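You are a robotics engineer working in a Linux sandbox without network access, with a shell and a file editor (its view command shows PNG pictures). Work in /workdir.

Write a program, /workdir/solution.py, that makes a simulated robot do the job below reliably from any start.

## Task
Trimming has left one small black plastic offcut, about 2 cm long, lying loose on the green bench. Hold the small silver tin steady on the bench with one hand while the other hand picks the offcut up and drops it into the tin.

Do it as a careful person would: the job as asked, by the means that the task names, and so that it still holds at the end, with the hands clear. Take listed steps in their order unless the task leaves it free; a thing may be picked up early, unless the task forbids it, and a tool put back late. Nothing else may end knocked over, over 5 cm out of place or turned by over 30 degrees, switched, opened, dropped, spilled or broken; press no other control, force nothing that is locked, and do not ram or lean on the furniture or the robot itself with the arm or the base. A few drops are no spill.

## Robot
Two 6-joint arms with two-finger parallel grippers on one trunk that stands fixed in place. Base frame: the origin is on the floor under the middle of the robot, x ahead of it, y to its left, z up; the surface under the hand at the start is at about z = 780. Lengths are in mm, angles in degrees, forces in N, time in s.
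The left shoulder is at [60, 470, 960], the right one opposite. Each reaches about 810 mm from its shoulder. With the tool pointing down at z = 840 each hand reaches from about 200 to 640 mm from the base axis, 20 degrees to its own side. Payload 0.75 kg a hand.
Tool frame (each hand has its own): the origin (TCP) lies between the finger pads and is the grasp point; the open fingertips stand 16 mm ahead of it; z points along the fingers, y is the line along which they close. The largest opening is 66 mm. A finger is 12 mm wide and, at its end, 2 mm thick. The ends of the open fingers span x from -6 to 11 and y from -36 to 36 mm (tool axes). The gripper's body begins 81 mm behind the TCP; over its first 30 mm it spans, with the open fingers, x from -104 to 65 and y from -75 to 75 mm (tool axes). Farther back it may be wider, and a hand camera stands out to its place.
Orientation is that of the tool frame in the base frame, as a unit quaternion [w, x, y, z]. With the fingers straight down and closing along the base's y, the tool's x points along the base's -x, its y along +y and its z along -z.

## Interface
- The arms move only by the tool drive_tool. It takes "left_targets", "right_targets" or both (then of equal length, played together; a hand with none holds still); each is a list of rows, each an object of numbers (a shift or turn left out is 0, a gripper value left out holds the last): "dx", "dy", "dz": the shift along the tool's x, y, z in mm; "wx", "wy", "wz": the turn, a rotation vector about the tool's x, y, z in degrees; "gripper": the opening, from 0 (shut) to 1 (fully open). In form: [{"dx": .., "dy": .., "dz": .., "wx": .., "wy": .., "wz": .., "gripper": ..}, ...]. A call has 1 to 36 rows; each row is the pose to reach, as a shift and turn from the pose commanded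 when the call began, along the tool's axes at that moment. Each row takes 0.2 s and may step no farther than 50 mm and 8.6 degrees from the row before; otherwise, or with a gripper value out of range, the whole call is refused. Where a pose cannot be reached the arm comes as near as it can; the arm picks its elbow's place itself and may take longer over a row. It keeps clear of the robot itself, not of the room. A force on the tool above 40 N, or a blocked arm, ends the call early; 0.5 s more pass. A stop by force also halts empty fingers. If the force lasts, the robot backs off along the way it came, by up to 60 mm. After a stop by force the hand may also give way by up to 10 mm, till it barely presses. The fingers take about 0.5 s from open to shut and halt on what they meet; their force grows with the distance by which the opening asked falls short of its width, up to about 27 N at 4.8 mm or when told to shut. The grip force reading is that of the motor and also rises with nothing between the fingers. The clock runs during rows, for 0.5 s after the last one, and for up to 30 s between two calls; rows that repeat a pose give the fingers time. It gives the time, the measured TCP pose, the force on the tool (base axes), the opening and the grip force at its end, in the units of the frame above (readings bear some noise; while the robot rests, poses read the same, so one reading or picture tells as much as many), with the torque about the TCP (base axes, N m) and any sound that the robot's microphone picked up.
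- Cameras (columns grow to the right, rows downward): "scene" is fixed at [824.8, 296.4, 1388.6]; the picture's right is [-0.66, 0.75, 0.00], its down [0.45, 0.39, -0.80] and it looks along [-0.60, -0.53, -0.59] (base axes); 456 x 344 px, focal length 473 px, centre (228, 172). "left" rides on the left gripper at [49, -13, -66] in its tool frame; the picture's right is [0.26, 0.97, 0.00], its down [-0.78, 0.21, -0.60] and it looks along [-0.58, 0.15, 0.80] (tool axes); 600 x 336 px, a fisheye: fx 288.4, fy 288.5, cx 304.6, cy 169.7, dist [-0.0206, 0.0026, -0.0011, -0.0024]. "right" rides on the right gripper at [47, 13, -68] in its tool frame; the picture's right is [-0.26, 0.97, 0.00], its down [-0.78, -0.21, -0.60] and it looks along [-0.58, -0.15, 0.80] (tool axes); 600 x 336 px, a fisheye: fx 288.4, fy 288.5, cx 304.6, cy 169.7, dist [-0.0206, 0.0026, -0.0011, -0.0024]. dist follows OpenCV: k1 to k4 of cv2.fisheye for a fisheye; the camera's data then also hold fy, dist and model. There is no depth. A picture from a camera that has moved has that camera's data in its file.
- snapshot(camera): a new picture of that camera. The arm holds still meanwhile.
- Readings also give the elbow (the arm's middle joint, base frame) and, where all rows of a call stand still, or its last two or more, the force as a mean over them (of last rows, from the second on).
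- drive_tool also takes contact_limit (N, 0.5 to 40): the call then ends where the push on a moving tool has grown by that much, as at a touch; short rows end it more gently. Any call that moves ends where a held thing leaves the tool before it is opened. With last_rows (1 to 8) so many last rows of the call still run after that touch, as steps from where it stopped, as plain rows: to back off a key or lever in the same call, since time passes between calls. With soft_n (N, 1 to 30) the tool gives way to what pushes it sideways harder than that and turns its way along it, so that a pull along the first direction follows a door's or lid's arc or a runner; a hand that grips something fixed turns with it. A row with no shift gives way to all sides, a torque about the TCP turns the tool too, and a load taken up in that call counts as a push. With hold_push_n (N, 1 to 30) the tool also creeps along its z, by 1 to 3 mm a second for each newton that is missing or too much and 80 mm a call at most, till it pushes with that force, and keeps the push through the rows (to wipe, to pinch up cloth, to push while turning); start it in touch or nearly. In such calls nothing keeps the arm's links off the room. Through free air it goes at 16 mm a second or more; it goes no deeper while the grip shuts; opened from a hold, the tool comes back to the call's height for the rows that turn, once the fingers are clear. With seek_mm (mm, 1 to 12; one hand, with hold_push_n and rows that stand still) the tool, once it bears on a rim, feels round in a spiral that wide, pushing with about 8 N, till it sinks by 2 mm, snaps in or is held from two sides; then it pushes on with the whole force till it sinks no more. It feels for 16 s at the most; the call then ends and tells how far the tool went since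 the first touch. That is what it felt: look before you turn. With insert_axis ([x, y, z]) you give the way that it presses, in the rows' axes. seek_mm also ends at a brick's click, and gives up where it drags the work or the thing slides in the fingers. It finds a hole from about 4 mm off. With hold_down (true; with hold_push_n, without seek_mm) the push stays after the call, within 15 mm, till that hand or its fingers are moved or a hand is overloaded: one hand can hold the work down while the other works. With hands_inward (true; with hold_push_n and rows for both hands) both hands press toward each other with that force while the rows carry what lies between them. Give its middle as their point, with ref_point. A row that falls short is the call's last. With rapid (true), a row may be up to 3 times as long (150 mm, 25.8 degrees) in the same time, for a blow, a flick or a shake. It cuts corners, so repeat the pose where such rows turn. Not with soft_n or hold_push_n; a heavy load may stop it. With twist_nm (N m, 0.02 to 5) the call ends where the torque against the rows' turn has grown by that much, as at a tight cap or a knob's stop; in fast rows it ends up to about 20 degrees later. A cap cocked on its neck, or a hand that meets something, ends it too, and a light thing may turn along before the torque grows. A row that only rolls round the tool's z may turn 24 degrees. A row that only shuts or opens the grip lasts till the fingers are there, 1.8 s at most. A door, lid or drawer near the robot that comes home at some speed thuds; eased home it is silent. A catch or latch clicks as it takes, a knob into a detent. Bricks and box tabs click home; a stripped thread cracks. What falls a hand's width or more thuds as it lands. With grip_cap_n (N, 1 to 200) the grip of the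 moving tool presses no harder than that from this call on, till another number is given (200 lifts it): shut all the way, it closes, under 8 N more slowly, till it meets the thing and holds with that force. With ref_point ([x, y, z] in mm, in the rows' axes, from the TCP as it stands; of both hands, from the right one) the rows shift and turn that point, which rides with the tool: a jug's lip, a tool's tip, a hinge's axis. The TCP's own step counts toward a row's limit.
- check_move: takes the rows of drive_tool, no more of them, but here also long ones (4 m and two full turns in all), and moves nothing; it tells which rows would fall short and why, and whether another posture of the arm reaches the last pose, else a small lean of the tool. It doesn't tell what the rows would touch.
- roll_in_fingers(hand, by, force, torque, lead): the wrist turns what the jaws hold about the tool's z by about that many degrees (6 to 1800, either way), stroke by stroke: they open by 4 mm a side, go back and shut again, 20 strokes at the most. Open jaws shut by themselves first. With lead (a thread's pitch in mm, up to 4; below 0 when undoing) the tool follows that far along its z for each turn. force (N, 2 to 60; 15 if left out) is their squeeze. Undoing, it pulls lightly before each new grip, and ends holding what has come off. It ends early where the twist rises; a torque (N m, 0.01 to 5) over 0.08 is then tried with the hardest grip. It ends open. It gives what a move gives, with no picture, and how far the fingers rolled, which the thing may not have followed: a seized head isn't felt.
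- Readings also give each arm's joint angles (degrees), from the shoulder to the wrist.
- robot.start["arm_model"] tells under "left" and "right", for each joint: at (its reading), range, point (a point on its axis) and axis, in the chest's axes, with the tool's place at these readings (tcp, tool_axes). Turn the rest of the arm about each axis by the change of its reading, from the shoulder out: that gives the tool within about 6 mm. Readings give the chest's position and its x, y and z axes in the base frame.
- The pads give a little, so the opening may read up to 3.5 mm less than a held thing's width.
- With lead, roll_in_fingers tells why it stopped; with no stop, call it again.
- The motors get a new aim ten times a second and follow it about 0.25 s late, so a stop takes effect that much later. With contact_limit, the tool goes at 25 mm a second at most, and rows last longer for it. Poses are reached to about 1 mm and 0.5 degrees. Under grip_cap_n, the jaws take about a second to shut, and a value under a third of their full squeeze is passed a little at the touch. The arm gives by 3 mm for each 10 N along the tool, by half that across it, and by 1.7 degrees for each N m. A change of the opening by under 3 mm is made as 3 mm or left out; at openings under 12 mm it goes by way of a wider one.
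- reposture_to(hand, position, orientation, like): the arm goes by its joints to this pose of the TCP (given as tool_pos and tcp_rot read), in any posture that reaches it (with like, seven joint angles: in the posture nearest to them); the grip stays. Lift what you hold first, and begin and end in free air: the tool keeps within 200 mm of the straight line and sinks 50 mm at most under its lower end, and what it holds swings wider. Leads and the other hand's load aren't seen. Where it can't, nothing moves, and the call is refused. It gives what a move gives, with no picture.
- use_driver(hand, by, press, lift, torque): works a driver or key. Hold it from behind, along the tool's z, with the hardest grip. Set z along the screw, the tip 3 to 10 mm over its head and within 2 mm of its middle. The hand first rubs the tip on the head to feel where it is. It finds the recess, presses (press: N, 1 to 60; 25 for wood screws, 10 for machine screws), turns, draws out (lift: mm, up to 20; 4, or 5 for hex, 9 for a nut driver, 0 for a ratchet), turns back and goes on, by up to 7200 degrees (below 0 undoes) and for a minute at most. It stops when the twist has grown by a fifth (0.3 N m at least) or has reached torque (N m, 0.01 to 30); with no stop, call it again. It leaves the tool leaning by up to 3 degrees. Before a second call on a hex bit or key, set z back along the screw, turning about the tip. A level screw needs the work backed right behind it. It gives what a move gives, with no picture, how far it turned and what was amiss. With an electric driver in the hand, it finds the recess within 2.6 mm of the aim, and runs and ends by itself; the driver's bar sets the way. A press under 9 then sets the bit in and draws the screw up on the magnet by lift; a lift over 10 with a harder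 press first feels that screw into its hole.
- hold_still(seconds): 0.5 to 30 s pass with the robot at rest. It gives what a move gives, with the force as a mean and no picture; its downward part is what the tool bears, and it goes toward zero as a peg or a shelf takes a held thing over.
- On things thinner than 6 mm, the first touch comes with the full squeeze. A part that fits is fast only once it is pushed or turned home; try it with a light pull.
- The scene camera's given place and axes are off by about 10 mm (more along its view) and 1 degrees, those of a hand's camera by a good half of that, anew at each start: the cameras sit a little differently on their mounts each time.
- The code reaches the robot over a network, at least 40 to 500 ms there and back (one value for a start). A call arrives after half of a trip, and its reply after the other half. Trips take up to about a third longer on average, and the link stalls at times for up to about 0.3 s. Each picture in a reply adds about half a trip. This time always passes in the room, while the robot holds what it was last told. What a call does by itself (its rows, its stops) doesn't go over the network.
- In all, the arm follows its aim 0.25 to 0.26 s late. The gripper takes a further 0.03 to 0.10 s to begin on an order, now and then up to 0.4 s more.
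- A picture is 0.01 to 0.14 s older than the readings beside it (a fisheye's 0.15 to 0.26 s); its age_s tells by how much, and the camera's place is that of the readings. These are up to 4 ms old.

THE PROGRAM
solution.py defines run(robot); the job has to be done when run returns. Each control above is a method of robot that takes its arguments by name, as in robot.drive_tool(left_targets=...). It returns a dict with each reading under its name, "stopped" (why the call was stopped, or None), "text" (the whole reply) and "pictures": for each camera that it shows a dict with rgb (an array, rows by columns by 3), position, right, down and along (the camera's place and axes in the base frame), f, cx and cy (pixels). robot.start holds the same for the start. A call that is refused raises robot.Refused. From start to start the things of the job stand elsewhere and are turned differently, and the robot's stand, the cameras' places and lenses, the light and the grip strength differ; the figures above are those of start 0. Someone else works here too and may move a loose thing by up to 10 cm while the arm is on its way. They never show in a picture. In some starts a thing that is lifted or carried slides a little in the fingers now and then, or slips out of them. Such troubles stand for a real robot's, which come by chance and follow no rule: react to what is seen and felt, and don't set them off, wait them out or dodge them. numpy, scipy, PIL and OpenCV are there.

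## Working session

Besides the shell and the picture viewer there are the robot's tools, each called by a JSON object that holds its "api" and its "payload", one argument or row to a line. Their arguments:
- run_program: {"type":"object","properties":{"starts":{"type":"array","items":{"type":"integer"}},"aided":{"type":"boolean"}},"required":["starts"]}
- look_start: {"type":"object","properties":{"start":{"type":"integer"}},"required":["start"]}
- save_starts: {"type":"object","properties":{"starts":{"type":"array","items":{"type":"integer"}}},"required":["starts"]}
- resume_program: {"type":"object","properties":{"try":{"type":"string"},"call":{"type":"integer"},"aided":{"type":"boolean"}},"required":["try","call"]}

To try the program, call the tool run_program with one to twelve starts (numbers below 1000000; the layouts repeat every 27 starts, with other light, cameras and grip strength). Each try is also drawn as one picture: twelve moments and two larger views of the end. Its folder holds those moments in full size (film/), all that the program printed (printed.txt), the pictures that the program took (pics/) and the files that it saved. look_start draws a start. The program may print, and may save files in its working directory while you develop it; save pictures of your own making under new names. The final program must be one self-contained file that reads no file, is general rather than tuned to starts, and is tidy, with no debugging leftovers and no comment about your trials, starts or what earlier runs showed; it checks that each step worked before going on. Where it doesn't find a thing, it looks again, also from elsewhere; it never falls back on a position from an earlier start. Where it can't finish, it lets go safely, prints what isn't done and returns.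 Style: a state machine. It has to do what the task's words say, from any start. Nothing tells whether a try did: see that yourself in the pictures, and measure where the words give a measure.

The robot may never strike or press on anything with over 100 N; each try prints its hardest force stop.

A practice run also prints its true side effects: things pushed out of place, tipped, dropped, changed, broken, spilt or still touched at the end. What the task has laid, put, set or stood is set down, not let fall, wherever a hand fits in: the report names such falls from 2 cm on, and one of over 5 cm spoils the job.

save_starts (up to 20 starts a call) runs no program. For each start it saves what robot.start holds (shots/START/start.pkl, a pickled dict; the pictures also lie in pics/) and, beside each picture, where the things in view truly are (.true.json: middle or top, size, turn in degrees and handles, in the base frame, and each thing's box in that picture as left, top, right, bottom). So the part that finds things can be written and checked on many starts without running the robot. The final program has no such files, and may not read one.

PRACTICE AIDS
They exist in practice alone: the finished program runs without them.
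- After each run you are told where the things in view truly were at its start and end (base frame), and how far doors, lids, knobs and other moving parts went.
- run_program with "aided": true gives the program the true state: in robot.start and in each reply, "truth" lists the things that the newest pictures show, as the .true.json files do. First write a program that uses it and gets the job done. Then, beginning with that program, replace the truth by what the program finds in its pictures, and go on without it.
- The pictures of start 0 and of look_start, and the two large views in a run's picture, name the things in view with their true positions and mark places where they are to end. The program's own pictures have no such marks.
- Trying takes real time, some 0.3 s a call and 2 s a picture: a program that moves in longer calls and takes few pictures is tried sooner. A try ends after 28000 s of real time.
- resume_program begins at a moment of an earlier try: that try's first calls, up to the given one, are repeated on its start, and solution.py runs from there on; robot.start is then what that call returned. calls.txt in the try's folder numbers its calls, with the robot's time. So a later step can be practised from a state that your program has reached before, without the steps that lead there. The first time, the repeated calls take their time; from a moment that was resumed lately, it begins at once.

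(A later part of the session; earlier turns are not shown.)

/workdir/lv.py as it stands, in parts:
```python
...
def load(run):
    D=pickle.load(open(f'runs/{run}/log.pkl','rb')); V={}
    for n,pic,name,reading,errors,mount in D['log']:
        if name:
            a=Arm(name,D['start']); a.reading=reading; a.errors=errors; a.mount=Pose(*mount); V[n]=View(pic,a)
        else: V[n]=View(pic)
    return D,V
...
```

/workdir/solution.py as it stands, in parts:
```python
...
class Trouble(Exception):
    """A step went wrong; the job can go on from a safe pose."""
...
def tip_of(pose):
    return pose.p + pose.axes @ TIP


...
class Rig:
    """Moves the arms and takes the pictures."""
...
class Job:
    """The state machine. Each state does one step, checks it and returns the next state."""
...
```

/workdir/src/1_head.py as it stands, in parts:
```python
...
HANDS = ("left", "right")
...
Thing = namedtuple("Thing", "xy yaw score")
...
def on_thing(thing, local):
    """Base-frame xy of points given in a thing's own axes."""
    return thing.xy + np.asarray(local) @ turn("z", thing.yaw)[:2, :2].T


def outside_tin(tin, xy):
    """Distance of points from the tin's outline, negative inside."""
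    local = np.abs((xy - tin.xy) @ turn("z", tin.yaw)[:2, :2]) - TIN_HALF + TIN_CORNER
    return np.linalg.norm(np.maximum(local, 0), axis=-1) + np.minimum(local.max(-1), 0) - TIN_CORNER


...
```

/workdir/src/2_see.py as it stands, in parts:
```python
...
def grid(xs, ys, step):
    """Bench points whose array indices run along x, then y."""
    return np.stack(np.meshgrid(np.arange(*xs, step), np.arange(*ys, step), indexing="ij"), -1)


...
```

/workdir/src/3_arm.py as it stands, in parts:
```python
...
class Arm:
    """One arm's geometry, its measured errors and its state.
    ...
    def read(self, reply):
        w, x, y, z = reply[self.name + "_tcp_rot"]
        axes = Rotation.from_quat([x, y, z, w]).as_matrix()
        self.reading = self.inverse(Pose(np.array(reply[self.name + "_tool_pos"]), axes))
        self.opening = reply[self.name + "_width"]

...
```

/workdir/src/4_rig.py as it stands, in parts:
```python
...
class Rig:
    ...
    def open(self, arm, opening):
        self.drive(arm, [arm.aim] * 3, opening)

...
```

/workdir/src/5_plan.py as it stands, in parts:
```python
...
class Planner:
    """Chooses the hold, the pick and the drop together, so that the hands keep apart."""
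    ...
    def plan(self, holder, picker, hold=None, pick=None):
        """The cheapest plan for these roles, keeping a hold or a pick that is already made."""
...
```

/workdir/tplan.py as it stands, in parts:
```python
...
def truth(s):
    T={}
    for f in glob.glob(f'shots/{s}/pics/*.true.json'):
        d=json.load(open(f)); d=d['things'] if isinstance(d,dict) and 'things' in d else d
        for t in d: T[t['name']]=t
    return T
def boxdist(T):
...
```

{"api": "run_program", "payload": {
  "starts": [22,25,26,27,28,29,31,32,33,34,35,36],
  "aided": true
}}

```text
start 22: the program ran to its end; ended at 116 s after 61 calls; force stops 0; side effects: none; picture: runs/013_start22/film.png
truly, at the start (base frame, mm): offcut tin middle [365.0, 110.0, 797.0], turned -153.0 degrees; plastic offcut middle [392.0, -90.0, 783.0], turned 119.0 degrees; black nipper handle middle [528.0, 93.0, 785.0], turned to 20.0 degrees (shut 0.0, open 20.0); sprue nippers middle [535.0, 51.0, 785.0], turned 6.0 degrees
truly, at the end (base frame, mm): offcut tin middle [381.0, 164.0, 797.0], turned -154.0 degrees; plastic offcut middle [373.0, 139.0, 787.0], turned 56.0 degrees; black nipper handle middle [528.0, 93.0, 785.0], turned to 20.0 degrees (shut 0.0, open 20.0)
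truly, parts that move: black nipper handle turns from 0 (shut) to 20 (open) degrees: 20 at the start, 20 to 20 on the way, 20 at the end
hold_tin: the tin is no longer where it was
   shut l width 2.5 tip [363.5 221.  795.8] F [-2.7, 1.3, 3.8]
   shut r width 4.2 tip [389.6 -89.8 778.7] F [-1.5, -1.5, 8.7]
Done: the offcut is in the tin.
end t 115.6 calls 61 cpu 12

start 25: the program ran to its end; ended at 104 s after 51 calls; force stops 0; side effects: none; picture: runs/013_start25/film.png
truly, at the start (base frame, mm): offcut tin middle [360.0, 13.0, 797.0], turned 57.0 degrees; plastic offcut middle [418.0, -158.0, 783.0], turned 109.0 degrees; plastic frame middle [655.0, -193.0, 798.0], turned -94.0 degrees; black nipper handle middle [656.0, 65.0, 785.0], turned to 20.0 degrees (shut 0.0, open 20.0); sprue nippers middle [663.0, 24.0, 785.0], turned 6.0 degrees
truly, at the end (base frame, mm): offcut tin middle [361.0, 12.0, 797.0], turned 57.0 degrees; plastic offcut middle [373.0, 4.0, 787.0], turned 118.0 degrees
truly, parts that move: black nipper handle turns from 0 (shut) to 20 (open) degrees: 20 at the start, 20 to 20 on the way, 20 at the end; top drawer slides from 0 (shut) to 380 (open) mm: 0 at the start, 0 to 0 on the way, 0 at the end
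   shut l width 2.4 tip [363.4  64.4 797.2] F [1.9, -3.9, 5.5]
   shut r width 4.1 tip [ 420.  -157.6  780.9] F [-1.0, 1.1, 18.0]
Done: the offcut is in the tin.
end t 104.3 calls 51 cpu 8

start 26: the program ran to its end; ended at 93 s after 47 calls; force stops 0; side effects: none; picture: runs/013_start26/film.png
truly, at the start (base frame, mm): offcut tin middle [479.0, 36.0, 797.0], turned 138.0 degrees; plastic offcut middle [407.0, -201.0, 783.0], turned 104.0 degrees; plastic frame middle [605.0, -193.0, 798.0], turned -94.0 degrees; sprue nippers middle [675.0, 102.0, 785.0], turned 6.0 degrees; black nipper handle middle [668.0, 143.0, 785.0], turned to 20.0 degrees (shut 0.0, open 20.0)
truly, at the end (base frame, mm): offcut tin middle [479.0, 36.0, 797.0], turned 138.0 degrees; plastic offcut middle [469.0, 2.0, 787.0], turned 52.0 degrees
truly, parts that move: black nipper handle turns from 0 (shut) to 20 (open) degrees: 20 at the start, 20 to 20 on the way, 20 at the end
   shut l width 2.4 tip [465.7  88.3 796. ] F [-4.2, 4.1, 5.0]
   shut r width 4.2 tip [ 409.5 -198.6  779.7] F [6.9, 4.3, 11.1]
Done: the offcut is in the tin.
end t 93.3 calls 47 cpu 7

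start 27: the program ran to its end; ended at 104 s after 49 calls; force stops 0; side effects: none; picture: runs/013_start27/film.png
truly, at the start (base frame, mm): offcut tin middle [419.0, -40.0, 797.0], turned 78.0 degrees; plastic offcut middle [539.0, -209.0, 783.0], turned -78.0 degrees; black nipper handle middle [656.0, -41.0, 785.0], turned to 20.0 degrees (shut 0.0, open 20.0); sprue nippers middle [663.0, -83.0, 785.0], turned 6.0 degrees
truly, at the end (base frame, mm): offcut tin middle [419.0, -40.0, 797.0], turned 78.0 degrees; plastic offcut middle [426.0, -57.0, 787.0], turned -101.0 degrees
truly, parts that move: black nipper handle turns from 0 (shut) to 20 (open) degrees: 20 at the start, 20 to 20 on the way, 20 at the end
   shut l width 2.5 tip [363.9 -19.5 796.2] F [-8.9, 8.6, 4.2]
   shut r width 4.0 tip [ 535.4 -212.5  780.3] F [7.9, 4.7, 5.7]
Done: the offcut is in the tin.
end t 104.0 calls 49 cpu 8

start 28: the program ran to its end; ended at 115 s after 49 calls; force stops 0; side effects: none; picture: runs/013_start28/film.png
truly, at the start (base frame, mm): offcut tin middle [313.0, 114.0, 797.0], turned -50.0 degrees; plastic offcut middle [282.0, -66.0, 783.0], turned -71.0 degrees; black nipper handle middle [556.0, 191.0, 785.0], turned to 20.0 degrees (shut 0.0, open 20.0); sprue nippers middle [563.0, 150.0, 785.0], turned 6.0 degrees; plastic frame middle [555.0, -193.0, 798.0], turned -94.0 degrees
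truly, at the end (base frame, mm): offcut tin middle [313.0, 114.0, 797.0], turned -50.0 degrees; plastic offcut middle [310.0, 95.0, 787.0], turned -75.0 degrees; black nipper handle middle [556.0, 191.0, 785.0], turned to 20.0 degrees (shut 0.0, open 20.0); plastic frame middle [555.0, -193.0, 798.0], turned -94.0 degrees; sprue nippers middle [563.0, 150.0, 785.0], turned 6.0 degrees; top drawer middle [376.0, -525.0, 650.0], slid to 0.0 (shut 0.0, open 380.0)
truly, parts that move: black nipper handle turns from 0 (shut) to 20 (open) degrees: 20 at the start, 20 to 20 on the way, 20 at the end; top drawer slides from 0 (shut) to 380 (open) mm: 0 at the start, 0 to 0 on the way, 0 at the end
   shut l width 2.3 tip [301.6 164.8 796.9] F [-0.5, 1.3, 4.8]
   shut r width 4.1 tip [280.7 -64.  778.4] F [-0.2, -0.9, 6.7]
Done: the offcut is in the tin.
end t 114.7 calls 49 cpu 9

start 29: the program ran to its end; ended at 107 s after 57 calls; force stops 0; side effects: none; picture: runs/013_start29/film.png
truly, at the start (base frame, mm): offcut tin middle [302.0, 30.0, 797.0], turned 105.0 degrees; plastic offcut middle [302.0, -240.0, 783.0], turned 5.0 degrees; sprue nippers middle [473.0, 101.0, 785.0], turned 6.0 degrees; black nipper handle middle [466.0, 143.0, 785.0], turned to 20.0 degrees (shut 0.0, open 20.0); plastic frame middle [605.0, -193.0, 798.0], turned -94.0 degrees; gauge switch middle [810.0, -312.0, 833.0], slid to 0.0 (shut 0.0, open 18.0); blue wiping cloth middle [615.0, -570.0, 783.0], its own corners [[551.0, -513.0, 781.0], [550.0, -519.0, 783.0], [553.0, -519.0, 784.0], [556.0, -514.0, 786.0]], 27% lying open
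truly, at the end (base frame, mm): offcut tin middle [302.0, 31.0, 797.0], turned 105.0 degrees; plastic offcut middle [292.0, 9.0, 787.0], turned 16.0 degrees; black nipper handle middle [466.0, 143.0, 785.0], turned to 20.0 degrees (shut 0.0, open 20.0); sprue nippers middle [473.0, 101.0, 785.0], turned 6.0 degrees
truly, parts that move: black nipper handle turns from 0 (shut) to 20 (open) degrees: 20 at the start, 20 to 20 on the way, 20 at the end; gauge switch slides from 0 (shut) to 18 (open) mm: 0 at the start, 0 to 0 on the way, 0 at the end; top drawer slides from 0 (shut) to 380 (open) mm: 0 at the start, 0 to 0 on the way, 0 at the end; middle drawer slides from 0 (shut) to 380 (open) mm: 0 at the start, 0 to 0 on the way, 0 at the end
   shut l width 2.2 tip [314.1  80.3 795.1] F [-2.4, 4.2, 2.8]
   shut r width 4.1 tip [ 300.5 -238.7  778.9] F [4.8, 8.0, 12.3]
Done: the offcut is in the tin.
end t 107.4 calls 57 cpu 9

start 31: the program ran to its end; ended at 137 s after 55 calls; force stops 0; side effects: none; picture: runs/013_start31/film.png
truly, at the start (base frame, mm): offcut tin middle [415.0, 181.0, 797.0], turned 33.0 degrees; plastic offcut middle [524.0, 124.0, 783.0], turned -179.0 degrees; plastic frame middle [605.0, -193.0, 798.0], turned -94.0 degrees; sprue nippers middle [613.0, 254.0, 785.0], turned 6.0 degrees
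truly, at the end (base frame, mm): offcut tin middle [414.0, 182.0, 797.0], turned 33.0 degrees; plastic offcut middle [411.0, 216.0, 787.0], turned 3.0 degrees; sprue nippers middle [613.0, 254.0, 785.0], turned 6.0 degrees
truly, parts that move: black nipper handle turns from 0 (shut) to 20 (open) degrees: 20 at the start, 20 to 20 on the way, 20 at the end
   shut r width 2.4 tip [446.2 131.4 800.8] F [1.9, 3.6, 2.5]
   shut l width 18.0 tip [531.3 122.3 784.8] F [2.6, 2.4, 11.0]
Done: the offcut is in the tin.
end t 137.2 calls 55 cpu 7

start 32: the program ran to its end; ended at 97 s after 47 calls; force stops 0; side effects: none; picture: runs/013_start32/film.png
truly, at the start (base frame, mm): offcut tin middle [437.0, 87.0, 797.0], turned -36.0 degrees; plastic offcut middle [386.0, -68.0, 783.0], turned 90.0 degrees; plastic frame middle [605.0, -193.0, 798.0], turned -94.0 degrees; black nipper handle middle [606.0, 75.0, 785.0], turned to 20.0 degrees (shut 0.0, open 20.0); sprue nippers middle [613.0, 33.0, 785.0], turned 6.0 degrees
truly, at the end (base frame, mm): offcut tin middle [436.0, 88.0, 797.0], turned -36.0 degrees; plastic offcut middle [422.0, 53.0, 787.0], turned 60.0 degrees; plastic frame middle [605.0, -193.0, 798.0], turned -94.0 degrees
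truly, parts that move: black nipper handle turns from 0 (shut) to 20 (open) degrees: 20 at the start, 20 to 20 on the way, 20 at the end
   shut l width 2.2 tip [415.1 133.9 795. ] F [-9.2, 5.3, 3.9]
   shut r width 4.0 tip [382.5 -69.7 779.4] F [-5.4, -2.8, 10.4]
Done: the offcut is in the tin.
end t 97.1 calls 47 cpu 7

start 33: the program ran to its end; ended at 105 s after 49 calls; force stops 0; side effects: none; picture: runs/013_start33/film.png
truly, at the start (base frame, mm): offcut tin middle [462.0, -99.0, 797.0], turned 170.0 degrees; plastic offcut middle [540.0, -218.0, 783.0], turned -162.0 degrees; black nipper handle middle [656.0, 32.0, 785.0], turned to 20.0 degrees (shut 0.0, open 20.0); sprue nippers middle [663.0, -10.0, 785.0], turned 6.0 degrees; plastic frame middle [655.0, -243.0, 798.0], turned -94.0 degrees
truly, at the end (base frame, mm): offcut tin middle [462.0, -99.0, 797.0], turned 171.0 degrees; plastic offcut middle [461.0, -100.0, 787.0], turned -101.0 degrees
truly, parts that move: black nipper handle turns from 0 (shut) to 20 (open) degrees: 20 at the start, 20 to 20 on the way, 20 at the end; gauge switch slides from 0 (shut) to 18 (open) mm: 0 at the start, 0 to 0 on the way, 0 at the end
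   shut l width 2.2 tip [423.9 -66.9 796.2] F [-9.1, 10.6, 4.2]
   shut r width 4.0 tip [ 542.5 -219.5  780. ] F [9.0, 4.8, 10.6]
Done: the offcut is in the tin.
end t 104.7 calls 49 cpu 7

start 34: the program ran to its end; ended at 108 s after 52 calls; force stops 0; side effects: none; picture: runs/013_start34/film.png
truly, at the start (base frame, mm): offcut tin middle [317.0, -49.0, 797.0], turned 153.0 degrees; plastic offcut middle [491.0, -324.0, 783.0], turned -84.0 degrees; black nipper handle middle [556.0, 35.0, 785.0], turned to 20.0 degrees (shut 0.0, open 20.0); sprue nippers middle [563.0, -6.0, 785.0], turned 6.0 degrees; plastic frame middle [555.0, -193.0, 798.0], turned -94.0 degrees
truly, at the end (base frame, mm): offcut tin middle [317.0, -49.0, 797.0], turned 153.0 degrees; plastic offcut middle [310.0, -50.0, 787.0], turned -60.0 degrees; plastic frame middle [555.0, -193.0, 798.0], turned -94.0 degrees; top drawer middle [376.0, -525.0, 650.0], slid to 0.0 (shut 0.0, open 380.0)
truly, parts that move: black nipper handle turns from 0 (shut) to 20 (open) degrees: 20 at the start, 20 to 20 on the way, 20 at the end; top drawer slides from 0 (shut) to 380 (open) mm: 0 at the start, 0 to 0 on the way, 0 at the end; count key slides from 0 (shut) to 5 (open) mm: -0 at the start, -0 to -0 on the way, -0 at the end; gauge switch slides from 0 (shut) to 18 (open) mm: 0 at the start, 0 to 0 on the way, 0 at the end
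   shut l width 2.2 tip [289.5  -5.3 797.2] F [1.8, -1.2, 6.8]
   shut r width 4.0 tip [ 488.6 -331.5  779.1] F [-4.0, -0.6, 8.0]
Done: the offcut is in the tin.
end t 108.2 calls 52 cpu 9

start 35: the program ran to its end; ended at 98 s after 51 calls; force stops 0; side effects: none; picture: runs/013_start35/film.png
truly, at the start (base frame, mm): offcut tin middle [352.0, -12.0, 797.0], turned 174.0 degrees; plastic offcut middle [543.0, -308.0, 783.0], turned -178.0 degrees; sprue nippers middle [663.0, 7.0, 785.0], turned 6.0 degrees; black nipper handle middle [656.0, 49.0, 785.0], turned to 20.0 degrees (shut 0.0, open 20.0); plastic frame middle [655.0, -193.0, 798.0], turned -94.0 degrees
truly, at the end (base frame, mm): offcut tin middle [353.0, -14.0, 797.0], turned 175.0 degrees; plastic offcut middle [337.0, -27.0, 787.0], turned -151.0 degrees
truly, parts that move: black nipper handle turns from 0 (shut) to 20 (open) degrees: 20 at the start, 20 to 20 on the way, 20 at the end; top drawer slides from 0 (shut) to 380 (open) mm: 0 at the start, 0 to 0 on the way, 0 at the end; gauge switch slides from 0 (shut) to 18 (open) mm: 0 at the start, 0 to 0 on the way, 0 at the end; kitchen scale tare button slides from 0 (shut) to 2 (open) mm: -0 at the start, -0 to -0 on the way, -0 at the end; count key slides from 0 (shut) to 5 (open) mm: -0 at the start, -0 to -0 on the way, -0 at the end; middle drawer slides from 0 (shut) to 380 (open) mm: 0 at the start, 0 to 0 on the way, 0 at the end
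   shut l width 2.5 tip [394.3  12.9 796.6] F [4.2, -5.1, 4.8]
   shut r width 4.0 tip [ 538.9 -307.5  778.1] F [12.9, 2.6, 10.3]
Done: the offcut is in the tin.
end t 98.3 calls 51 cpu 9

start 36: the program ran to its end; ended at 110 s after 47 calls; force stops 0; side effects: none; picture: runs/013_start36/film.png
truly, at the start (base frame, mm): offcut tin middle [343.0, 48.0, 797.0], turned 170.0 degrees; plastic offcut middle [374.0, -103.0, 783.0], turned 151.0 degrees; black nipper handle middle [531.0, 93.0, 785.0], turned to 20.0 degrees (shut 0.0, open 20.0); sprue nippers middle [538.0, 52.0, 785.0], turned 6.0 degrees; plastic frame middle [655.0, -243.0, 798.0], turned -94.0 degrees
truly, at the end (base frame, mm): offcut tin middle [343.0, 47.0, 797.0], turned 170.0 degrees; plastic offcut middle [327.0, 34.0, 787.0], turned 172.0 degrees
truly, parts that move: black nipper handle turns from 0 (shut) to 20 (open) degrees: 20 at the start, 20 to 20 on the way, 20 at the end
   shut l width 2.2 tip [363.1 104.  795.6] F [-6.1, 5.8, 3.8]
   shut r width 4.1 tip [ 374.  -100.9  779.8] F [3.8, 3.7, 9.2]
Done: the offcut is in the tin.
end t 109.8 calls 47 cpu 9
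```

View /workdir/runs/013_start31/film.png

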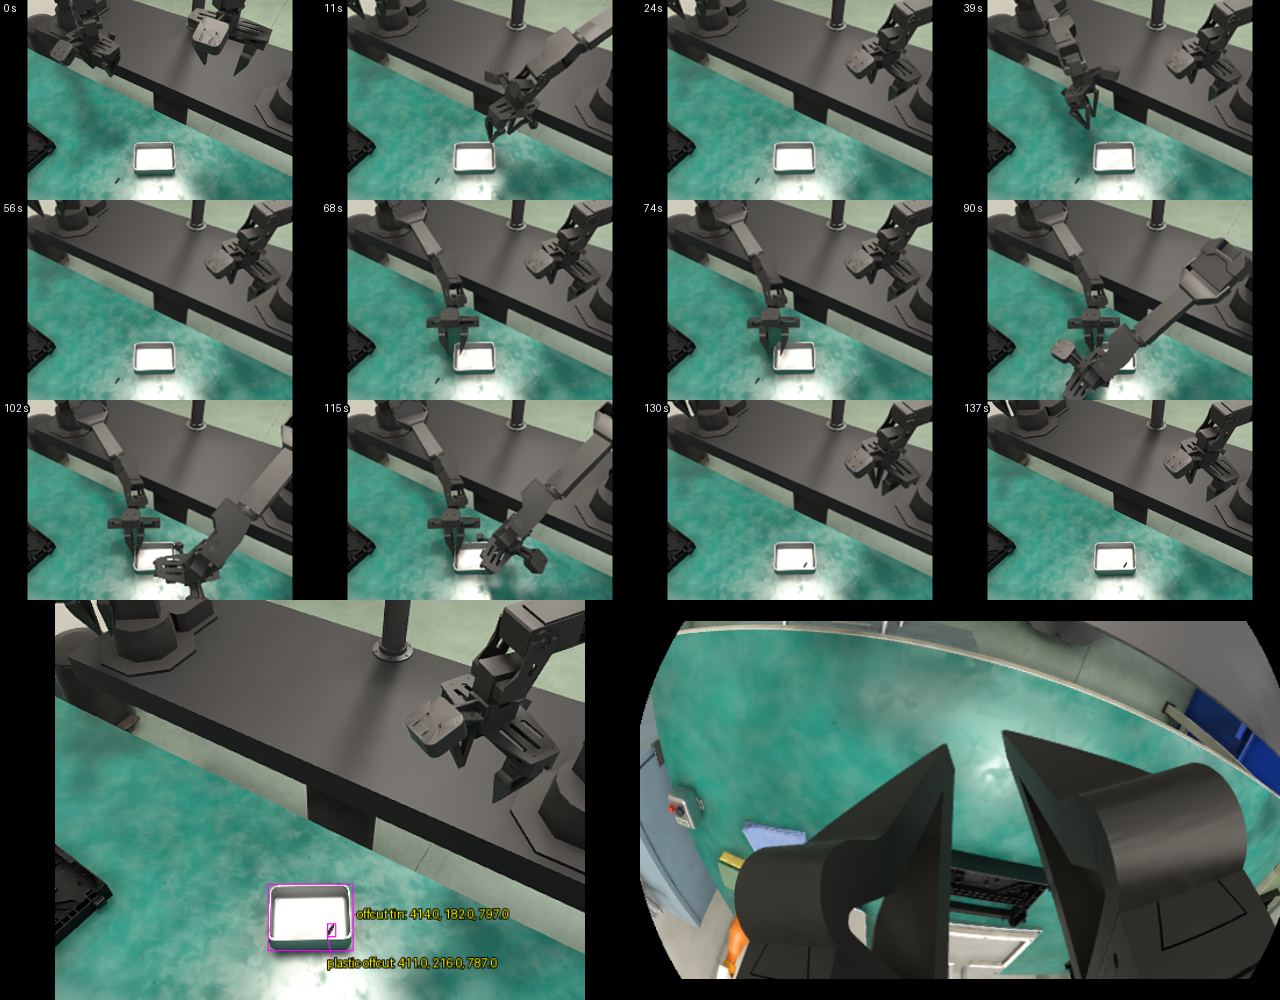

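```bash
cd /workdir && cat tplan.py; cut -c1-200 runs/013_start31/full.txt | sed -n '/make_plan/,$p'
```

```text
import pickle,time,sys,json,glob
exec(''.join(open(f'src/{f}.py').read() for f in ('1_head','2_see','3_arm','4_rig','5_plan')))
np.set_printoptions(precision=0,suppress=True,linewidth=200)
def truth(s):
    T={}
    for f in glob.glob(f'shots/{s}/pics/*.true.json'):
        d=json.load(open(f)); d=d['things'] if isinstance(d,dict) and 'things' in d else d
        for t in d: T[t['name']]=t
    return T
def boxdist(T):
    def f(xy):
        d=np.full(len(xy),100.)
        for n in ('plastic frame','sprue nippers'):
            if n in T:
                t=T[n]; l=np.abs((xy-t['centre'][:2])@turn('z',t['yaw'])[:2,:2])-np.array(t['size'][:2])/2
                d=np.minimum(d,np.linalg.norm(np.maximum(l,0),axis=1))
        return d
    return f
if __name__=='__main__':
  for s in range(27):
    st=pickle.load(open(f'shots/{s}/start.pkl','rb')); T=truth(s)
    if 'plastic offcut' not in T: T['plastic offcut']=dict(centre=[500,-250],yaw=0)
    tin=Thing(np.array(T['offcut tin']['centre'][:2]),T['offcut tin']['yaw']+90,1); off=Thing(np.array(T['plastic offcut']['centre'][:2],float),T['plastic offcut']['yaw'],1)
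    arms=[Arm(h,st) for h in HANDS]; P=Planner(tin,off,boxdist(T))
    for h,p in (arms,arms[::-1]):
        t0=time.time(); pl=P.plan(h,p)
        if pl is None: print(s,h.name,None,'%.1f'%(time.time()-t0)); continue
        hb=h.balls(pl.hold.pose(tin),0)
        print(s,h.name,'cost %.0f'%pl.cost,'hold',pl.hold.place,pl.hold.yaw,pl.hold.lean,h.inverse(pl.hold.pose(tin)),'pick',pl.pick.yaw,pl.pick.lean,'gap %.0f'%ball_gaps(hb,P.pick(p,pl.pick).balls).min(),'drop',pl.drop.place,pl.drop.z,pl.drop.lean,'gap %.0f'%ball_gaps(hb,P.drop(p,pl.drop).balls).min(),p.inverse(pl.drop.pose(tin)),'%.1f'%(time.time()-t0))
== make_plan t 50.4 call 19
   plan left None
   plan right (209, (array([-58.4,   8.2]), 797.0, 270, 42), (90, 30), (array([ 32., -17.]), 810.0, 330, -20))
== hold_tin t 50.4 call 19
   travel l [ 250.  330. 1020.] miss [-1.1  2.2  1.4] q [ -36.  103. -110.   -0.   82.   -6.] gaps [185. 181. 351. 507.]
   travel r [438.9 125.  861.7] miss [-0.8  1.8  0.4] q [ 63.  18. -27. -27.  46.  42.] gaps [ 26. 177. 234. 182.]
   sighting 22 True guess 1.00 walls 3 [420.8 183. ] 123.1 misfit 0 truth [415.0, 181.0, 797.0] 33.0 [-0.1 -0.   0.   0.7 -1.8  2.1 -0.2 -0.   0. ] mount 0.98
   line r tip [445.9 129.6 822. ] miss [-1.  -0.5 -0. ] rot [-0.1  0.4 -0.1] F [-0.3, 2.0, 4.3] lag [ 0.7  0.5 -1.5 -0.3]
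   there 25 True truth [415.0, 181.0, 797.0] 33.0
   line r tip [445.9 129.6 807. ] miss [-0.7 -1.9 -6. ] rot [ 0.5  0.8 -0.5] F [-13.3, -25.1, 5.7] lag [ 0.7  0.5 -1.5 -0.3]
   line r tip [445.9 129.6 797. ] miss [ 1.6 -0.1 -2. ] rot [ 0.2 -0.1 -0.1] F [4.6, 10.1, 4.2] lag [ 0.3  1.  -1.6 -0.2]
   line r tip [445.9 129.6 797. ] miss [ 1.4 -0.3 -2.5] rot [0.1 0.1 0.3] F [10.0, 18.9, -6.8] lag [ 0.2  1.5 -2.  -0.1]
   line r tip [445.9 129.6 797. ] miss [-0.4 -1.2 -2.6] rot [-0.   0.2  0.1] F [15.0, 30.2, -5.8] lag [ 0.2  1.1 -1.9 -0.1]
   line r tip [445.9 129.6 797. ] miss [-0.   1.4  3.6] rot [ 0.2 -0.3 -0.7] F [-9.8, -23.4, 4.0] lag [ 0.2  1.2 -1.9  0.4]
   shut r width 2.4 tip [446.2 131.4 800.8] F [1.9, 3.6, 2.5]
   line r tip [446.2 131.4 797.8] miss [0.6 0.5 1.3] rot [ 0.  -0.1  0.2] F [-11.9, -26.2, 5.4] lag [ 0.2  1.2 -1.9  0.4]
== pick t 79.1 call 32
   travel l [528.7 161.4 854.9] miss [-2.   0.1 -4.1] q [-24.  39. -63. -33.  57.  81.] gaps [ 14. 296.  93.  30.]
   offcut 34 (array([530.2, 123.5]), -179, np.float64(0.87)) truth [524.0, 124.0, 783.0] -179.0
   line l tip [529.8 139.8 810.6] miss [-2.2  0.3 -4.5] rot [ 0.5  0.4 -0.2] F [-18.4, 8.8, 2.8] lag [ 0.3  0.5 -1.6 -0.3]
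   line l tip [530.2 123.5 792.5] miss [ 0.3  0.4 -0.6] rot [ 0.1  0.  -0.1] F [-16.3, 9.0, 3.6] lag [ 0.2  0.6 -1.6 -0.2]
   line l tip [530.2 123.5 781. ] miss [ 1.1 -0.1  3.8] rot [-0.2 -0.   0.2] F [3.1, 0.8, 8.5] lag [ 0.2  0.6 -1.6 -0.2]
   line l tip [530.2 123.5 779. ] miss [ 1.2 -0.   5.7] rot [-0.2 -0.2  0. ] F [7.3, 0.3, 11.7] lag [ 0.2  0.6 -1.6 -0.2]
   shut l width 18.0 tip [531.3 122.3 784.8] F [2.6, 2.4, 11.0]
   line l tip [529.4 156.  838.8] miss [-2.   0.8 -6.9] rot [ 0.6  0.5 -0.3] F [17.5, -8.5, -6.8] lag [ 0.1  0.5 -2.1 -0.2]
== drop t 97.2 call 40
   grips [18.0, 2.4] truth [414.0, 182.0, 798.0] 33.0 truth [521.0, 158.0, 831.0] -179.0
   travel l [417.1 228.1 856.3] miss [-2.9 -2.   3.5] q [ -27.   61.  -97.  -25.   45. -103.] gaps [ 25. 197. 208.  32.]
   grips [18.0, 2.4] truth [414.0, 182.0, 797.0] 33.0 truth [410.0, 216.0, 845.0] 3.0
   line l tip [417.6 219.1 822. ] miss [ 0.8 -0.8  2.4] rot [0.5 0.3 0.1] F [3.8, -3.1, 6.3] lag [ 0.4  0.4 -2.  -0.2]
   line l tip [417.6 219.1 810. ] miss [ 0.2 -0.   1.1] rot [0.3 0.1 0.3] F [3.8, -2.1, 5.9] lag [ 0.4  0.4 -2.  -0.2]
   line l tip [417.6 219.1 810. ] miss [-1.5  0.4 -0.1] rot [-0.1 -0.1 -0. ] F [-12.9, 6.5, 2.0] lag [ 0.5  0.3 -2.  -0.4]
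   grips [18.0, 2.4] truth [414.0, 182.0, 797.0] 33.0 truth [411.0, 218.0, 809.0] 4.0
   line l tip [415.6 219.6 835.5] miss [-1.1  0.6  3. ] rot [0.3 0.3 0.1] F [-2.5, 0.6, -9.7] lag [ 0.6  0.3 -1.5 -0.8]
   travel l [ 250.  330. 1020.] miss [-0.   1.3  4.1] q [ -36.  102. -109.   -0.   82.   -6.] gaps [188. 188. 350. 211.]
== check t 121.3 call 49
   line r tip [446.8 131.6 836.3] miss [ 0.1 -1.4 -5.7] rot [ 0.2  0.5 -0.1] F [2.8, 7.5, -7.6] lag [ 0.1  1.2 -2.3  0.5]
   travel r [ 250. -330. 1020.] miss [-2.9 -3.7  2.6] q [  36.  104. -111.    0.   81.    6.] gaps [186. 186. 354. 509.]
   travel l [431.  174.9 974.5] miss [ 0.9 -0.5 -1.9] q [-39.  37. -34.   0. 113.   0.] gaps [138. 267. 149. 366.]
   sighting 54 True guess 0.91 walls 4 [421.6 182.6] 123.0 misfit 0 truth [414.0, 182.0, 797.0] 33.0 [-1.2  0.7 -1.1  2.4 -3.4 -0.7  0.2  0.3 -0. ] mount 1.00
== finish t 133.0 call 54
   travel l [ 250.  330. 1020.] miss [ 0.9 -0.5  3.7] q [ -36.  102. -109.   -0.   82.   -6.] gaps [187. 184. 349. 508.]
Done: the offcut is in the tin.
```

```bash
cd /workdir && grep -h -A1 'hold_tin: the tin' runs/0{09,10}*/printed.txt runs/013*/full.txt >/dev/null; python - <<'E'
import re,glob,numpy as np
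for f in sorted(glob.glob('runs/0[01][0-9]*/printed.txt')+glob.glob('runs/01[23]*/full.txt')):
    P=[(float(a),float(b)) for a,b in re.findall(r'sighting.*truth \[(\S+), (\S+),',open(f).read())]
    if P and np.linalg.norm(np.subtract(P[0],P[-1]))>15: print(f,P[0],np.subtract(P[-1],P[0]))
E
cat > tplan2.py <<'E'
exec(open('tplan.py').read().split("if __name__")[0])
from multiprocessing import Pool
EXTRA={}
def job(s):
    rng=np.random.default_rng(s); out=[]
    st=pickle.load(open(f'shots/{s}/start.pkl','rb')); T=truth(s)
    if 'plastic offcut' not in T: T['plastic offcut']=dict(centre=[500,-250],yaw=0)
    tin0=Thing(np.array(T['offcut tin']['centre'][:2]),T['offcut tin']['yaw']+90,1); off=Thing(np.array(T['plastic offcut']['centre'][:2],float),T['plastic offcut']['yaw'],1)
    arms=[Arm(h,st) for h in HANDS]; B=boxdist(T)
    for k in range(8):
        a=k*np.pi/4+rng.uniform(0,np.pi/4); d=rng.uniform(50,100)*np.array([np.cos(a),np.sin(a)])
        tin=tin0._replace(xy=tin0.xy+d); corners=on_thing(tin,grid((-60,61),(-45,46),15).reshape(-1,2))
        if B(corners).min()<5 or outside_tin(tin,off.xy)<15 or corners[:,0].min()<185: continue
        P=Planner(tin,off,B); pl=P.plan(*arms) or P.plan(*arms[::-1])
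        out.append((s,d,tin.xy,off.xy,float(outside_tin(tin,off.xy)),pl and round(pl.cost)))
    return out
if __name__=='__main__':
    with Pool(2) as p: R=sum(p.map(job,range(27)),[])
    print(len(R),'none',sum(r[-1] is None for r in R))
    for r in R:
        if r[-1] is None or r[-1]>150: print(*r[:4],'%.0f'%r[4],r[5])
E
time python tplan2.py
```

```text
runs/008_start5/printed.txt (437.0, 87.0) [53. 38.]
runs/009_start0/printed.txt (419.0, -40.0) [-14.  51.]
runs/009_start10/printed.txt (369.0, -125.0) [84. 41.]
runs/009_start13/printed.txt (310.0, 24.0) [-11.  52.]
runs/010_start11/printed.txt (315.0, 84.0) [-42.  40.]
runs/010_start12/printed.txt (409.0, -39.0) [-65.  -1.]
runs/010_start17/printed.txt (313.0, 148.0) [41. 78.]
runs/010_start3/printed.txt (354.0, 80.0) [43. 78.]
runs/010_start7/printed.txt (317.0, -49.0) [-45.  30.]
runs/010_start9/printed.txt (343.0, 48.0) [27. 77.]
runs/013_start22/full.txt (365.0, 110.0) [16. 54.]
184 none 4
4 [56. 51.] [471. 232.] [524. 124.] 60 None
4 [ 1. 54.] [416. 235.] [524. 124.] 92 None
4 [-32.  61.] [383. 242.] [524. 124.] 118 None
20 [71. 16.] [603. 164.] [336.  47.] 247 None
real	2m12.838s
user	4m4.298s
sys	0m4.672s
```

```bash
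cd /workdir && cat > src/8_inject.py <<'E'


# ======== fault injection (practice only)
def _inject_slip(shares):
    drive = Rig.drive
    st = dict(armed=False, done=False)
    drop = Job.drop
    def drop2(self):
        st['armed'] = not st['done']
        return drop(self)
    drop2.__name__ = 'drop'
    Job.drop = drop2
    def drive2(self, arm, aims, *a, **k):
        if st['armed']:
            st['armed'], st['done'] = False, True
            share = shares[int(abs(self.robot.start['left_tool_pos'][0]) * 10) % len(shares)]
            n = int(share * len(aims))
            if n: drive(self, arm, aims[:n] + aims[n-1:n])
            drive(self, arm, [arm.aim] * 3, 30.0)
            drive(self, arm, [arm.aim] * 4, 0.0)
            print('   !! injected slip', share, tip_of(arm.pose))
            raise Trouble('injected')
        return drive(self, arm, aims, *a, **k)
    Rig.drive = drive2
_inject_slip([0.0, 0.5, 0.6, 0.7, 0.75, 0.8])
E
cat > build.sh <<'E'
#!/bin/bash
cd /workdir
case "$1" in
final) cat src/[1-6]_*.py > solution.py;;
inject) cat src/[1-6]_*.py src/8_inject.py src/9_debug.py > solution.py;;
*) cat src/[1-6]_*.py src/9_debug.py > solution.py;;
esac
python -c "import ast;ast.parse(open('solution.py').read())" && wc -l solution.py
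E
./build.sh inject
```

```text
1262 solution.py
```

{"api": "run_program", "payload": {
  "starts": [37,38,39,40,41,42,43,44],
  "aided": true
}}

```text
start 37: the program ran to its end; ended at 108 s after 57 calls; force stops 0; side effects: none; picture: runs/014_start37/film.png
truly, at the start (base frame, mm): offcut tin middle [369.0, -125.0, 797.0], turned -14.0 degrees; plastic offcut middle [371.0, -237.0, 783.0], turned -168.0 degrees; sprue nippers middle [613.0, 6.0, 785.0], turned 6.0 degrees; black nipper handle middle [606.0, 48.0, 785.0], turned to 20.0 degrees (shut 0.0, open 20.0); blue wiping cloth middle [615.0, -570.0, 783.0], its own corners [[551.0, -513.0, 781.0], [550.0, -519.0, 783.0], [553.0, -519.0, 784.0], [556.0, -514.0, 786.0]], 27% lying open; plastic frame middle [605.0, -193.0, 798.0], turned -94.0 degrees
truly, at the end (base frame, mm): offcut tin middle [369.0, -125.0, 797.0], turned -15.0 degrees; plastic offcut middle [382.0, -178.0, 787.0], turned 117.0 degrees; plastic frame middle [605.0, -193.0, 798.0], turned -94.0 degrees
truly, parts that move: black nipper handle turns from 0 (shut) to 20 (open) degrees: 20 at the start, 20 to 20 on the way, 20 at the end; top drawer slides from 0 (shut) to 380 (open) mm: 0 at the start, 0 to 0 on the way, 0 at the end; gauge switch slides from 0 (shut) to 18 (open) mm: 0 at the start, 0 to 0 on the way, 0 at the end; gauge arm turns from 0 (shut) to 108 (open) degrees: 108 at the start, 108 to 108 on the way, 108 at the end
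   shut l width 2.4 tip [375.1 -67.2 795.7] F [-3.6, 9.5, 4.3]
   shut r width 3.7 tip [ 375.4 -239.5  781.4] F [-6.0, -6.5, 16.2]
   !! injected slip 0.6 [ 383.  -180.8  856. ]
drop: injected
Done: the offcut is in the tin.
end t 108.0 calls 57 cpu 8

start 38: the program ran to its end; ended at 138 s after 71 calls; force stops 0; side effects: none; picture: runs/014_start38/film.png
truly, at the start (base frame, mm): offcut tin middle [315.0, 84.0, 797.0], turned 149.0 degrees; plastic offcut middle [262.0, -233.0, 783.0], turned 159.0 degrees; plastic frame middle [555.0, -143.0, 798.0], turned -94.0 degrees; black nipper handle middle [556.0, 49.0, 785.0], turned to 20.0 degrees (shut 0.0, open 20.0); sprue nippers middle [563.0, 7.0, 785.0], turned 6.0 degrees
truly, at the end (base frame, mm): offcut tin middle [315.0, 83.0, 797.0], turned 149.0 degrees; plastic offcut middle [287.0, 73.0, 787.0], turned 178.0 degrees; top drawer middle [376.0, -475.0, 650.0], slid to 0.0 (shut 0.0, open 380.0); plastic frame middle [555.0, -143.0, 798.0], turned -94.0 degrees; blue wiping cloth middle [565.0, -520.0, 783.0], its own corners [[501.0, -463.0, 781.0], [500.0, -469.0, 783.0], [503.0, -469.0, 784.0], [506.0, -464.0, 786.0]], 27% lying open
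truly, parts that move: black nipper handle turns from 0 (shut) to 20 (open) degrees: 20 at the start, 20 to 20 on the way, 20 at the end; top drawer slides from 0 (shut) to 380 (open) mm: 0 at the start, 0 to 0 on the way, 0 at the end; middle drawer slides from 0 (shut) to 380 (open) mm: 0 at the start, 0 to 0 on the way, 0 at the end; gauge arm turns from 0 (shut) to 108 (open) degrees: 108 at the start, 108 to 108 on the way, 108 at the end
   shut l width 2.4 tip [354.7 130.5 795.3] F [-6.5, 6.2, 5.3]
   shut r width 4.2 tip [ 261.5 -229.8  779.1] F [2.2, 2.5, 12.2]
   !! injected slip 0.75 [204.5  72.7 858. ]
drop: injected
   shut r width 4.3 tip [202.9  72.5 780.7] F [4.3, 9.4, 7.8]
Done: the offcut is in the tin.
end t 138.0 calls 71 cpu 10

start 39: the program ran to its end; ended at 160 s after 79 calls; force stops 0; side effects: none; picture: runs/014_start39/film.png
truly, at the start (base frame, mm): offcut tin middle [409.0, -39.0, 797.0], turned -145.0 degrees; plastic offcut middle [291.0, -218.0, 783.0], turned 68.0 degrees; black nipper handle middle [606.0, -8.0, 785.0], turned to 20.0 degrees (shut 0.0, open 20.0); sprue nippers middle [613.0, -49.0, 785.0], turned 6.0 degrees; plastic frame middle [605.0, -193.0, 798.0], turned -94.0 degrees
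truly, at the end (base frame, mm): offcut tin middle [325.0, -90.0, 797.0], turned -143.0 degrees; plastic offcut middle [325.0, -118.0, 787.0], turned -50.0 degrees
truly, parts that move: black nipper handle turns from 0 (shut) to 20 (open) degrees: 20 at the start, 20 to 20 on the way, 20 at the end; top drawer slides from 0 (shut) to 380 (open) mm: 0 at the start, 0 to 0 on the way, 0 at the end; middle drawer slides from 0 (shut) to 380 (open) mm: 0 at the start, 0 to 0 on the way, 0 at the end
hold_tin: the tin is no longer where it was
   shut l width 2.3 tip [296.9 -33.  795.6] F [2.5, -0.1, 5.3]
   shut r width 4.3 tip [ 291.2 -216.7  780. ] F [-0.6, -3.0, 14.4]
   !! injected slip 0.5 [ 300.5 -171.8  837. ]
drop: injected
   shut r width 4.0 tip [ 280.4 -175.5  782.1] F [-0.8, -7.0, 18.3]
Done: the offcut is in the tin.
end t 160.3 calls 79 cpu 14

start 40: the program ran to its end; ended at 110 s after 50 calls; force stops 0; side effects: none; picture: runs/014_start40/film.png
truly, at the start (base frame, mm): offcut tin middle [310.0, 24.0, 797.0], turned -180.0 degrees; plastic offcut middle [388.0, -39.0, 783.0], turned 145.0 degrees; sprue nippers middle [472.0, 101.0, 785.0], turned 6.0 degrees; black nipper handle middle [465.0, 143.0, 785.0], turned to 20.0 degrees (shut 0.0, open 20.0); plastic frame middle [605.0, -193.0, 798.0], turned -94.0 degrees
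truly, at the end (base frame, mm): offcut tin middle [308.0, 24.0, 797.0], turned -179.0 degrees; plastic offcut middle [308.0, -23.0, 787.0], turned -164.0 degrees; black nipper handle middle [465.0, 143.0, 785.0], turned to 20.0 degrees (shut 0.0, open 20.0); sprue nippers middle [472.0, 101.0, 785.0], turned 6.0 degrees
truly, parts that move: black nipper handle turns from 0 (shut) to 20 (open) degrees: 20 at the start, 20 to 20 on the way, 20 at the end
   shut l width 2.4 tip [352.2  51.2 796.4] F [-1.0, 2.7, 5.9]
   shut r width 4.3 tip [389.1 -35.1 780.6] F [10.7, 13.1, 11.5]
   !! heard: thud
   !! injected slip 0.6 [291.1 -21.3 899.1]
drop: injected
Done: the offcut is in the tin.
end t 110.0 calls 50 cpu 11

start 41: the program ran to its end; ended at 149 s after 86 calls; force stops 0; side effects: none; picture: runs/014_start41/film.png
truly, at the start (base frame, mm): offcut tin middle [443.0, 58.0, 797.0], turned -92.0 degrees; plastic offcut middle [431.0, -182.0, 783.0], turned -84.0 degrees; black nipper handle middle [656.0, 112.0, 785.0], turned to 20.0 degrees (shut 0.0, open 20.0); sprue nippers middle [663.0, 71.0, 785.0], turned 6.0 degrees
truly, at the end (base frame, mm): offcut tin middle [413.0, 152.0, 797.0], turned -93.0 degrees; plastic offcut middle [395.0, 137.0, 787.0], turned 146.0 degrees
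truly, parts that move: black nipper handle turns from 0 (shut) to 20 (open) degrees: 20 at the start, 20 to 20 on the way, 20 at the end
hold_tin: the tin is no longer under the fingers
   shut l width 2.3 tip [437.3 195.3 797.2] F [-14.0, 8.0, 2.6]
   shut r width 4.2 tip [ 428.8 -180.1  780.8] F [-4.3, -1.7, 12.3]
   !! injected slip 0.75 [421.   73.7 836.8]
drop: injected
   shut r width 18.2 tip [409.2  90.2 784. ] F [-13.6, -19.6, 5.4]
Done: the offcut is in the tin.
end t 148.6 calls 86 cpu 12

start 42: the program ran to its end; ended at 143 s after 67 calls; force stops 0; side effects: none; picture: runs/014_start42/film.png
truly, at the start (base frame, mm): offcut tin middle [376.0, -43.0, 797.0], turned 102.0 degrees; plastic offcut middle [443.0, -165.0, 783.0], turned 80.0 degrees; black nipper handle middle [656.0, -14.0, 785.0], turned to 20.0 degrees (shut 0.0, open 20.0); plastic frame middle [655.0, -193.0, 798.0], turned -94.0 degrees; sprue nippers middle [663.0, -56.0, 785.0], turned 6.0 degrees
truly, at the end (base frame, mm): offcut tin middle [466.0, -82.0, 797.0], turned 100.0 degrees; plastic offcut middle [499.0, -96.0, 787.0], turned 45.0 degrees
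truly, parts that move: black nipper handle turns from 0 (shut) to 20 (open) degrees: 20 at the start, 20 to 20 on the way, 20 at the end; top drawer slides from 0 (shut) to 380 (open) mm: 0 at the start, 0 to 0 on the way, 0 at the end; gauge switch slides from 0 (shut) to 18 (open) mm: 0 at the start, 0 to 0 on the way, 0 at the end
hold_tin: the tin is no longer where it was
   shut l width 2.3 tip [409.8 -80.5 795.7] F [-8.0, 10.5, 5.0]
   shut r width 4.2 tip [ 448.4 -157.9  784.5] F [-5.6, -2.8, 10.4]
   !! injected slip 0.75 [ 475.  -116.7  839.9]
drop: injected
Done: the offcut is in the tin.
end t 142.8 calls 67 cpu 11

start 43: the program ran to its end; ended at 141 s after 71 calls; force stops 0; side effects: none; picture: runs/014_start43/film.png
truly, at the start (base frame, mm): offcut tin middle [447.0, 79.0, 797.0], turned -96.0 degrees; plastic offcut middle [466.0, -316.0, 783.0], turned 124.0 degrees; black nipper handle middle [606.0, 54.0, 785.0], turned to 20.0 degrees (shut 0.0, open 20.0); sprue nippers middle [613.0, 13.0, 785.0], turned 6.0 degrees; plastic frame middle [605.0, -193.0, 798.0], turned -94.0 degrees
truly, at the end (base frame, mm): offcut tin middle [446.0, 79.0, 797.0], turned -95.0 degrees; plastic offcut middle [433.0, 65.0, 787.0], turned -124.0 degrees
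truly, parts that move: black nipper handle turns from 0 (shut) to 20 (open) degrees: 20 at the start, 20 to 20 on the way, 20 at the end; gauge switch slides from 0 (shut) to 18 (open) mm: 0 at the start, 0 to 0 on the way, 0 at the end
   shut l width 2.4 tip [503.   90.4 794.7] F [-4.7, 3.1, 4.9]
   shut r width 4.2 tip [ 466.2 -312.4  781. ] F [2.2, -0.1, 20.1]
   !! injected slip 0.5 [ 490.2 -128.8  836.6]
drop: injected
   shut r width 3.9 tip [ 491.7 -148.4  781.2] F [-12.6, -8.8, 5.5]
Done: the offcut is in the tin.
end t 141.2 calls 71 cpu 8

start 44: the program ran to its end; ended at 134 s after 69 calls; force stops 0; side effects: none; picture: runs/014_start44/film.png
truly, at the start (base frame, mm): offcut tin middle [313.0, 148.0, 797.0], turned -137.0 degrees; plastic offcut middle [325.0, 22.0, 783.0], turned -9.0 degrees; black nipper handle middle [504.0, 143.0, 785.0], turned to 20.0 degrees (shut 0.0, open 20.0); sprue nippers middle [511.0, 101.0, 785.0], turned 6.0 degrees; plastic frame middle [555.0, -193.0, 798.0], turned -94.0 degrees
truly, at the end (base frame, mm): offcut tin middle [314.0, 147.0, 797.0], turned -136.0 degrees; plastic offcut middle [314.0, 132.0, 787.0], turned 48.0 degrees; black nipper handle middle [504.0, 143.0, 785.0], turned to 20.0 degrees (shut 0.0, open 20.0); plastic frame middle [555.0, -193.0, 798.0], turned -94.0 degrees; sprue nippers middle [511.0, 101.0, 785.0], turned 6.0 degrees; top drawer middle [376.0, -525.0, 650.0], slid to 0.0 (shut 0.0, open 380.0)
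truly, parts that move: black nipper handle turns from 0 (shut) to 20 (open) degrees: 20 at the start, 20 to 20 on the way, 20 at the end; top drawer slides from 0 (shut) to 380 (open) mm: 0 at the start, 0 to 0 on the way, 0 at the end
   shut l width 2.3 tip [282.3 192.2 795.5] F [-1.0, -1.3, 2.4]
   shut r width 4.0 tip [327.7  18.9 779.9] F [-7.1, -11.6, 7.2]
   !! injected slip 0.5 [333.4  68.4 833.7]
drop: injected
   shut r width 4.0 tip [344.2  62.1 781. ] F [14.2, 21.0, 7.9]
Done: the offcut is in the tin.
end t 134.1 calls 69 cpu 9
```

```bash
cd /workdir && cat > tplan3.py <<'E'
exec(open('tplan.py').read().split("if __name__")[0])
from multiprocessing import Pool
def job(s):
    rng=np.random.default_rng(s); out=[]
    st=pickle.load(open(f'shots/{s}/start.pkl','rb')); T=truth(s)
    tin=Thing(np.array(T['offcut tin']['centre'][:2]),T['offcut tin']['yaw']+90,1)
    arms=[Arm(h,st) for h in HANDS]; B=boxdist(T)
    for dist in (5,10,16,24,35):
        a=np.radians(rng.uniform(-170,-40)); u=np.array([np.cos(a),np.sin(a)])
        xy=next(tin.xy+r*u for r in np.arange(40,130.) if outside_tin(tin,tin.xy+r*u)>dist)
        while True:
            off=Thing(xy,rng.uniform(0,180),1)
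            if outside_tin(tin,on_thing(off,[[9,0],[-9,0]])).min()>1.5: break
        P=Planner(tin,off,B); pl=P.plan(*arms) or P.plan(*arms[::-1])
        out.append(pl and round(pl.cost))
    return s,out
if __name__=='__main__':
    with Pool(2) as p:
        for r in p.map(job,range(27)): print(r)
E
time python tplan3.py; sed -n '/== drop/,/recover/p' runs/014_start38/full.txt | cut -c1-200 | head; grep plan runs/014_start38/full.txt
```

```text
(0, [None, 115, 60, 61, 54])
(1, [109, 109, 82, 83, 77])
(2, [129, 117, 127, 78, 53])
(3, [142, 131, 78, 97, 51])
(4, [None, 93, None, None, None])
(5, [None, 87, 90, 66, 49])
(6, [139, 102, 96, 81, 64])
(7, [127, 107, 117, 60, 55])
(8, [109, 108, 89, 68, 89])
(9, [110, 119, 103, 60, 90])
(10, [137, 153, 88, 58, 61])
(11, [109, 109, 76, 54, 59])
(12, [139, 131, 113, 68, 70])
(13, [118, 85, 102, 62, 64])
(14, [None, 118, 71, 77, 80])
(15, [142, 125, 88, 97, 67])
(16, [None, 87, 87, 117, 64])
(17, [146, 73, 78, 90, 94])
(18, [117, 79, 95, 52, 57])
(19, [155, 112, 117, 55, 76])
(20, [None, None, None, None, None])
(21, [116, 115, 93, 60, 68])
(22, [119, 87, 113, 107, 74])
(23, [107, 152, 100, 110, 63])
(24, [117, 66, 103, 101, 56])
(25, [147, 129, 106, 91, 65])
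(26, [126, 135, 91, 60, 49])
== drop t 70.5 call 35
   grips [2.4, 4.3] truth [315.0, 84.0, 797.0] 149.0 truth [262.0, -234.0, 851.0] 159.0
   !! injected slip 0.75 [204.5  72.7 858. ]
drop: injected
== recover t 77.1 call 38
== drop t 112.8 call 58
   grips [2.4, 4.2] truth [315.0, 84.0, 797.0] 149.0 truth [217.0, 67.0, 839.0] -180.0
   travel r [274.9  67.7 856.3] miss [ 0.1 -1.4 -3.4] q [ 75.  30. -43. -20.  73. -99.] gaps [ 18.  58. 383.  38.]
   grips [2.4, 4.3] truth [315.0, 84.0, 797.0] 149.0 truth [284.0, 64.0, 841.0] 178.0
   line r tip [283.9  67.5 822. ] miss [ 0.1 -0.5  0.4] rot [ 0.1 -0.3  0.2] F [1.0, 1.9, 4.7] lag [ 0.3  0.7 -2.  -0.1]
== make_plan t 38.9 call 18
   plan left (47, (array([ 58.4, -11.2]), 797.0, 270, -30), (180, 0), (array([-16.,  17.]), 810.0, 300, 34))
   plan right None
== make_plan t 94.1 call 48
   plan left (78, (array([ 58.4, -11.2]), 797.0, 270, -30), (0, 10), (array([-32.,  17.]), 810.0, 120, -20))
real	1m41.127s
user	3m5.914s
sys	0m8.922s
```

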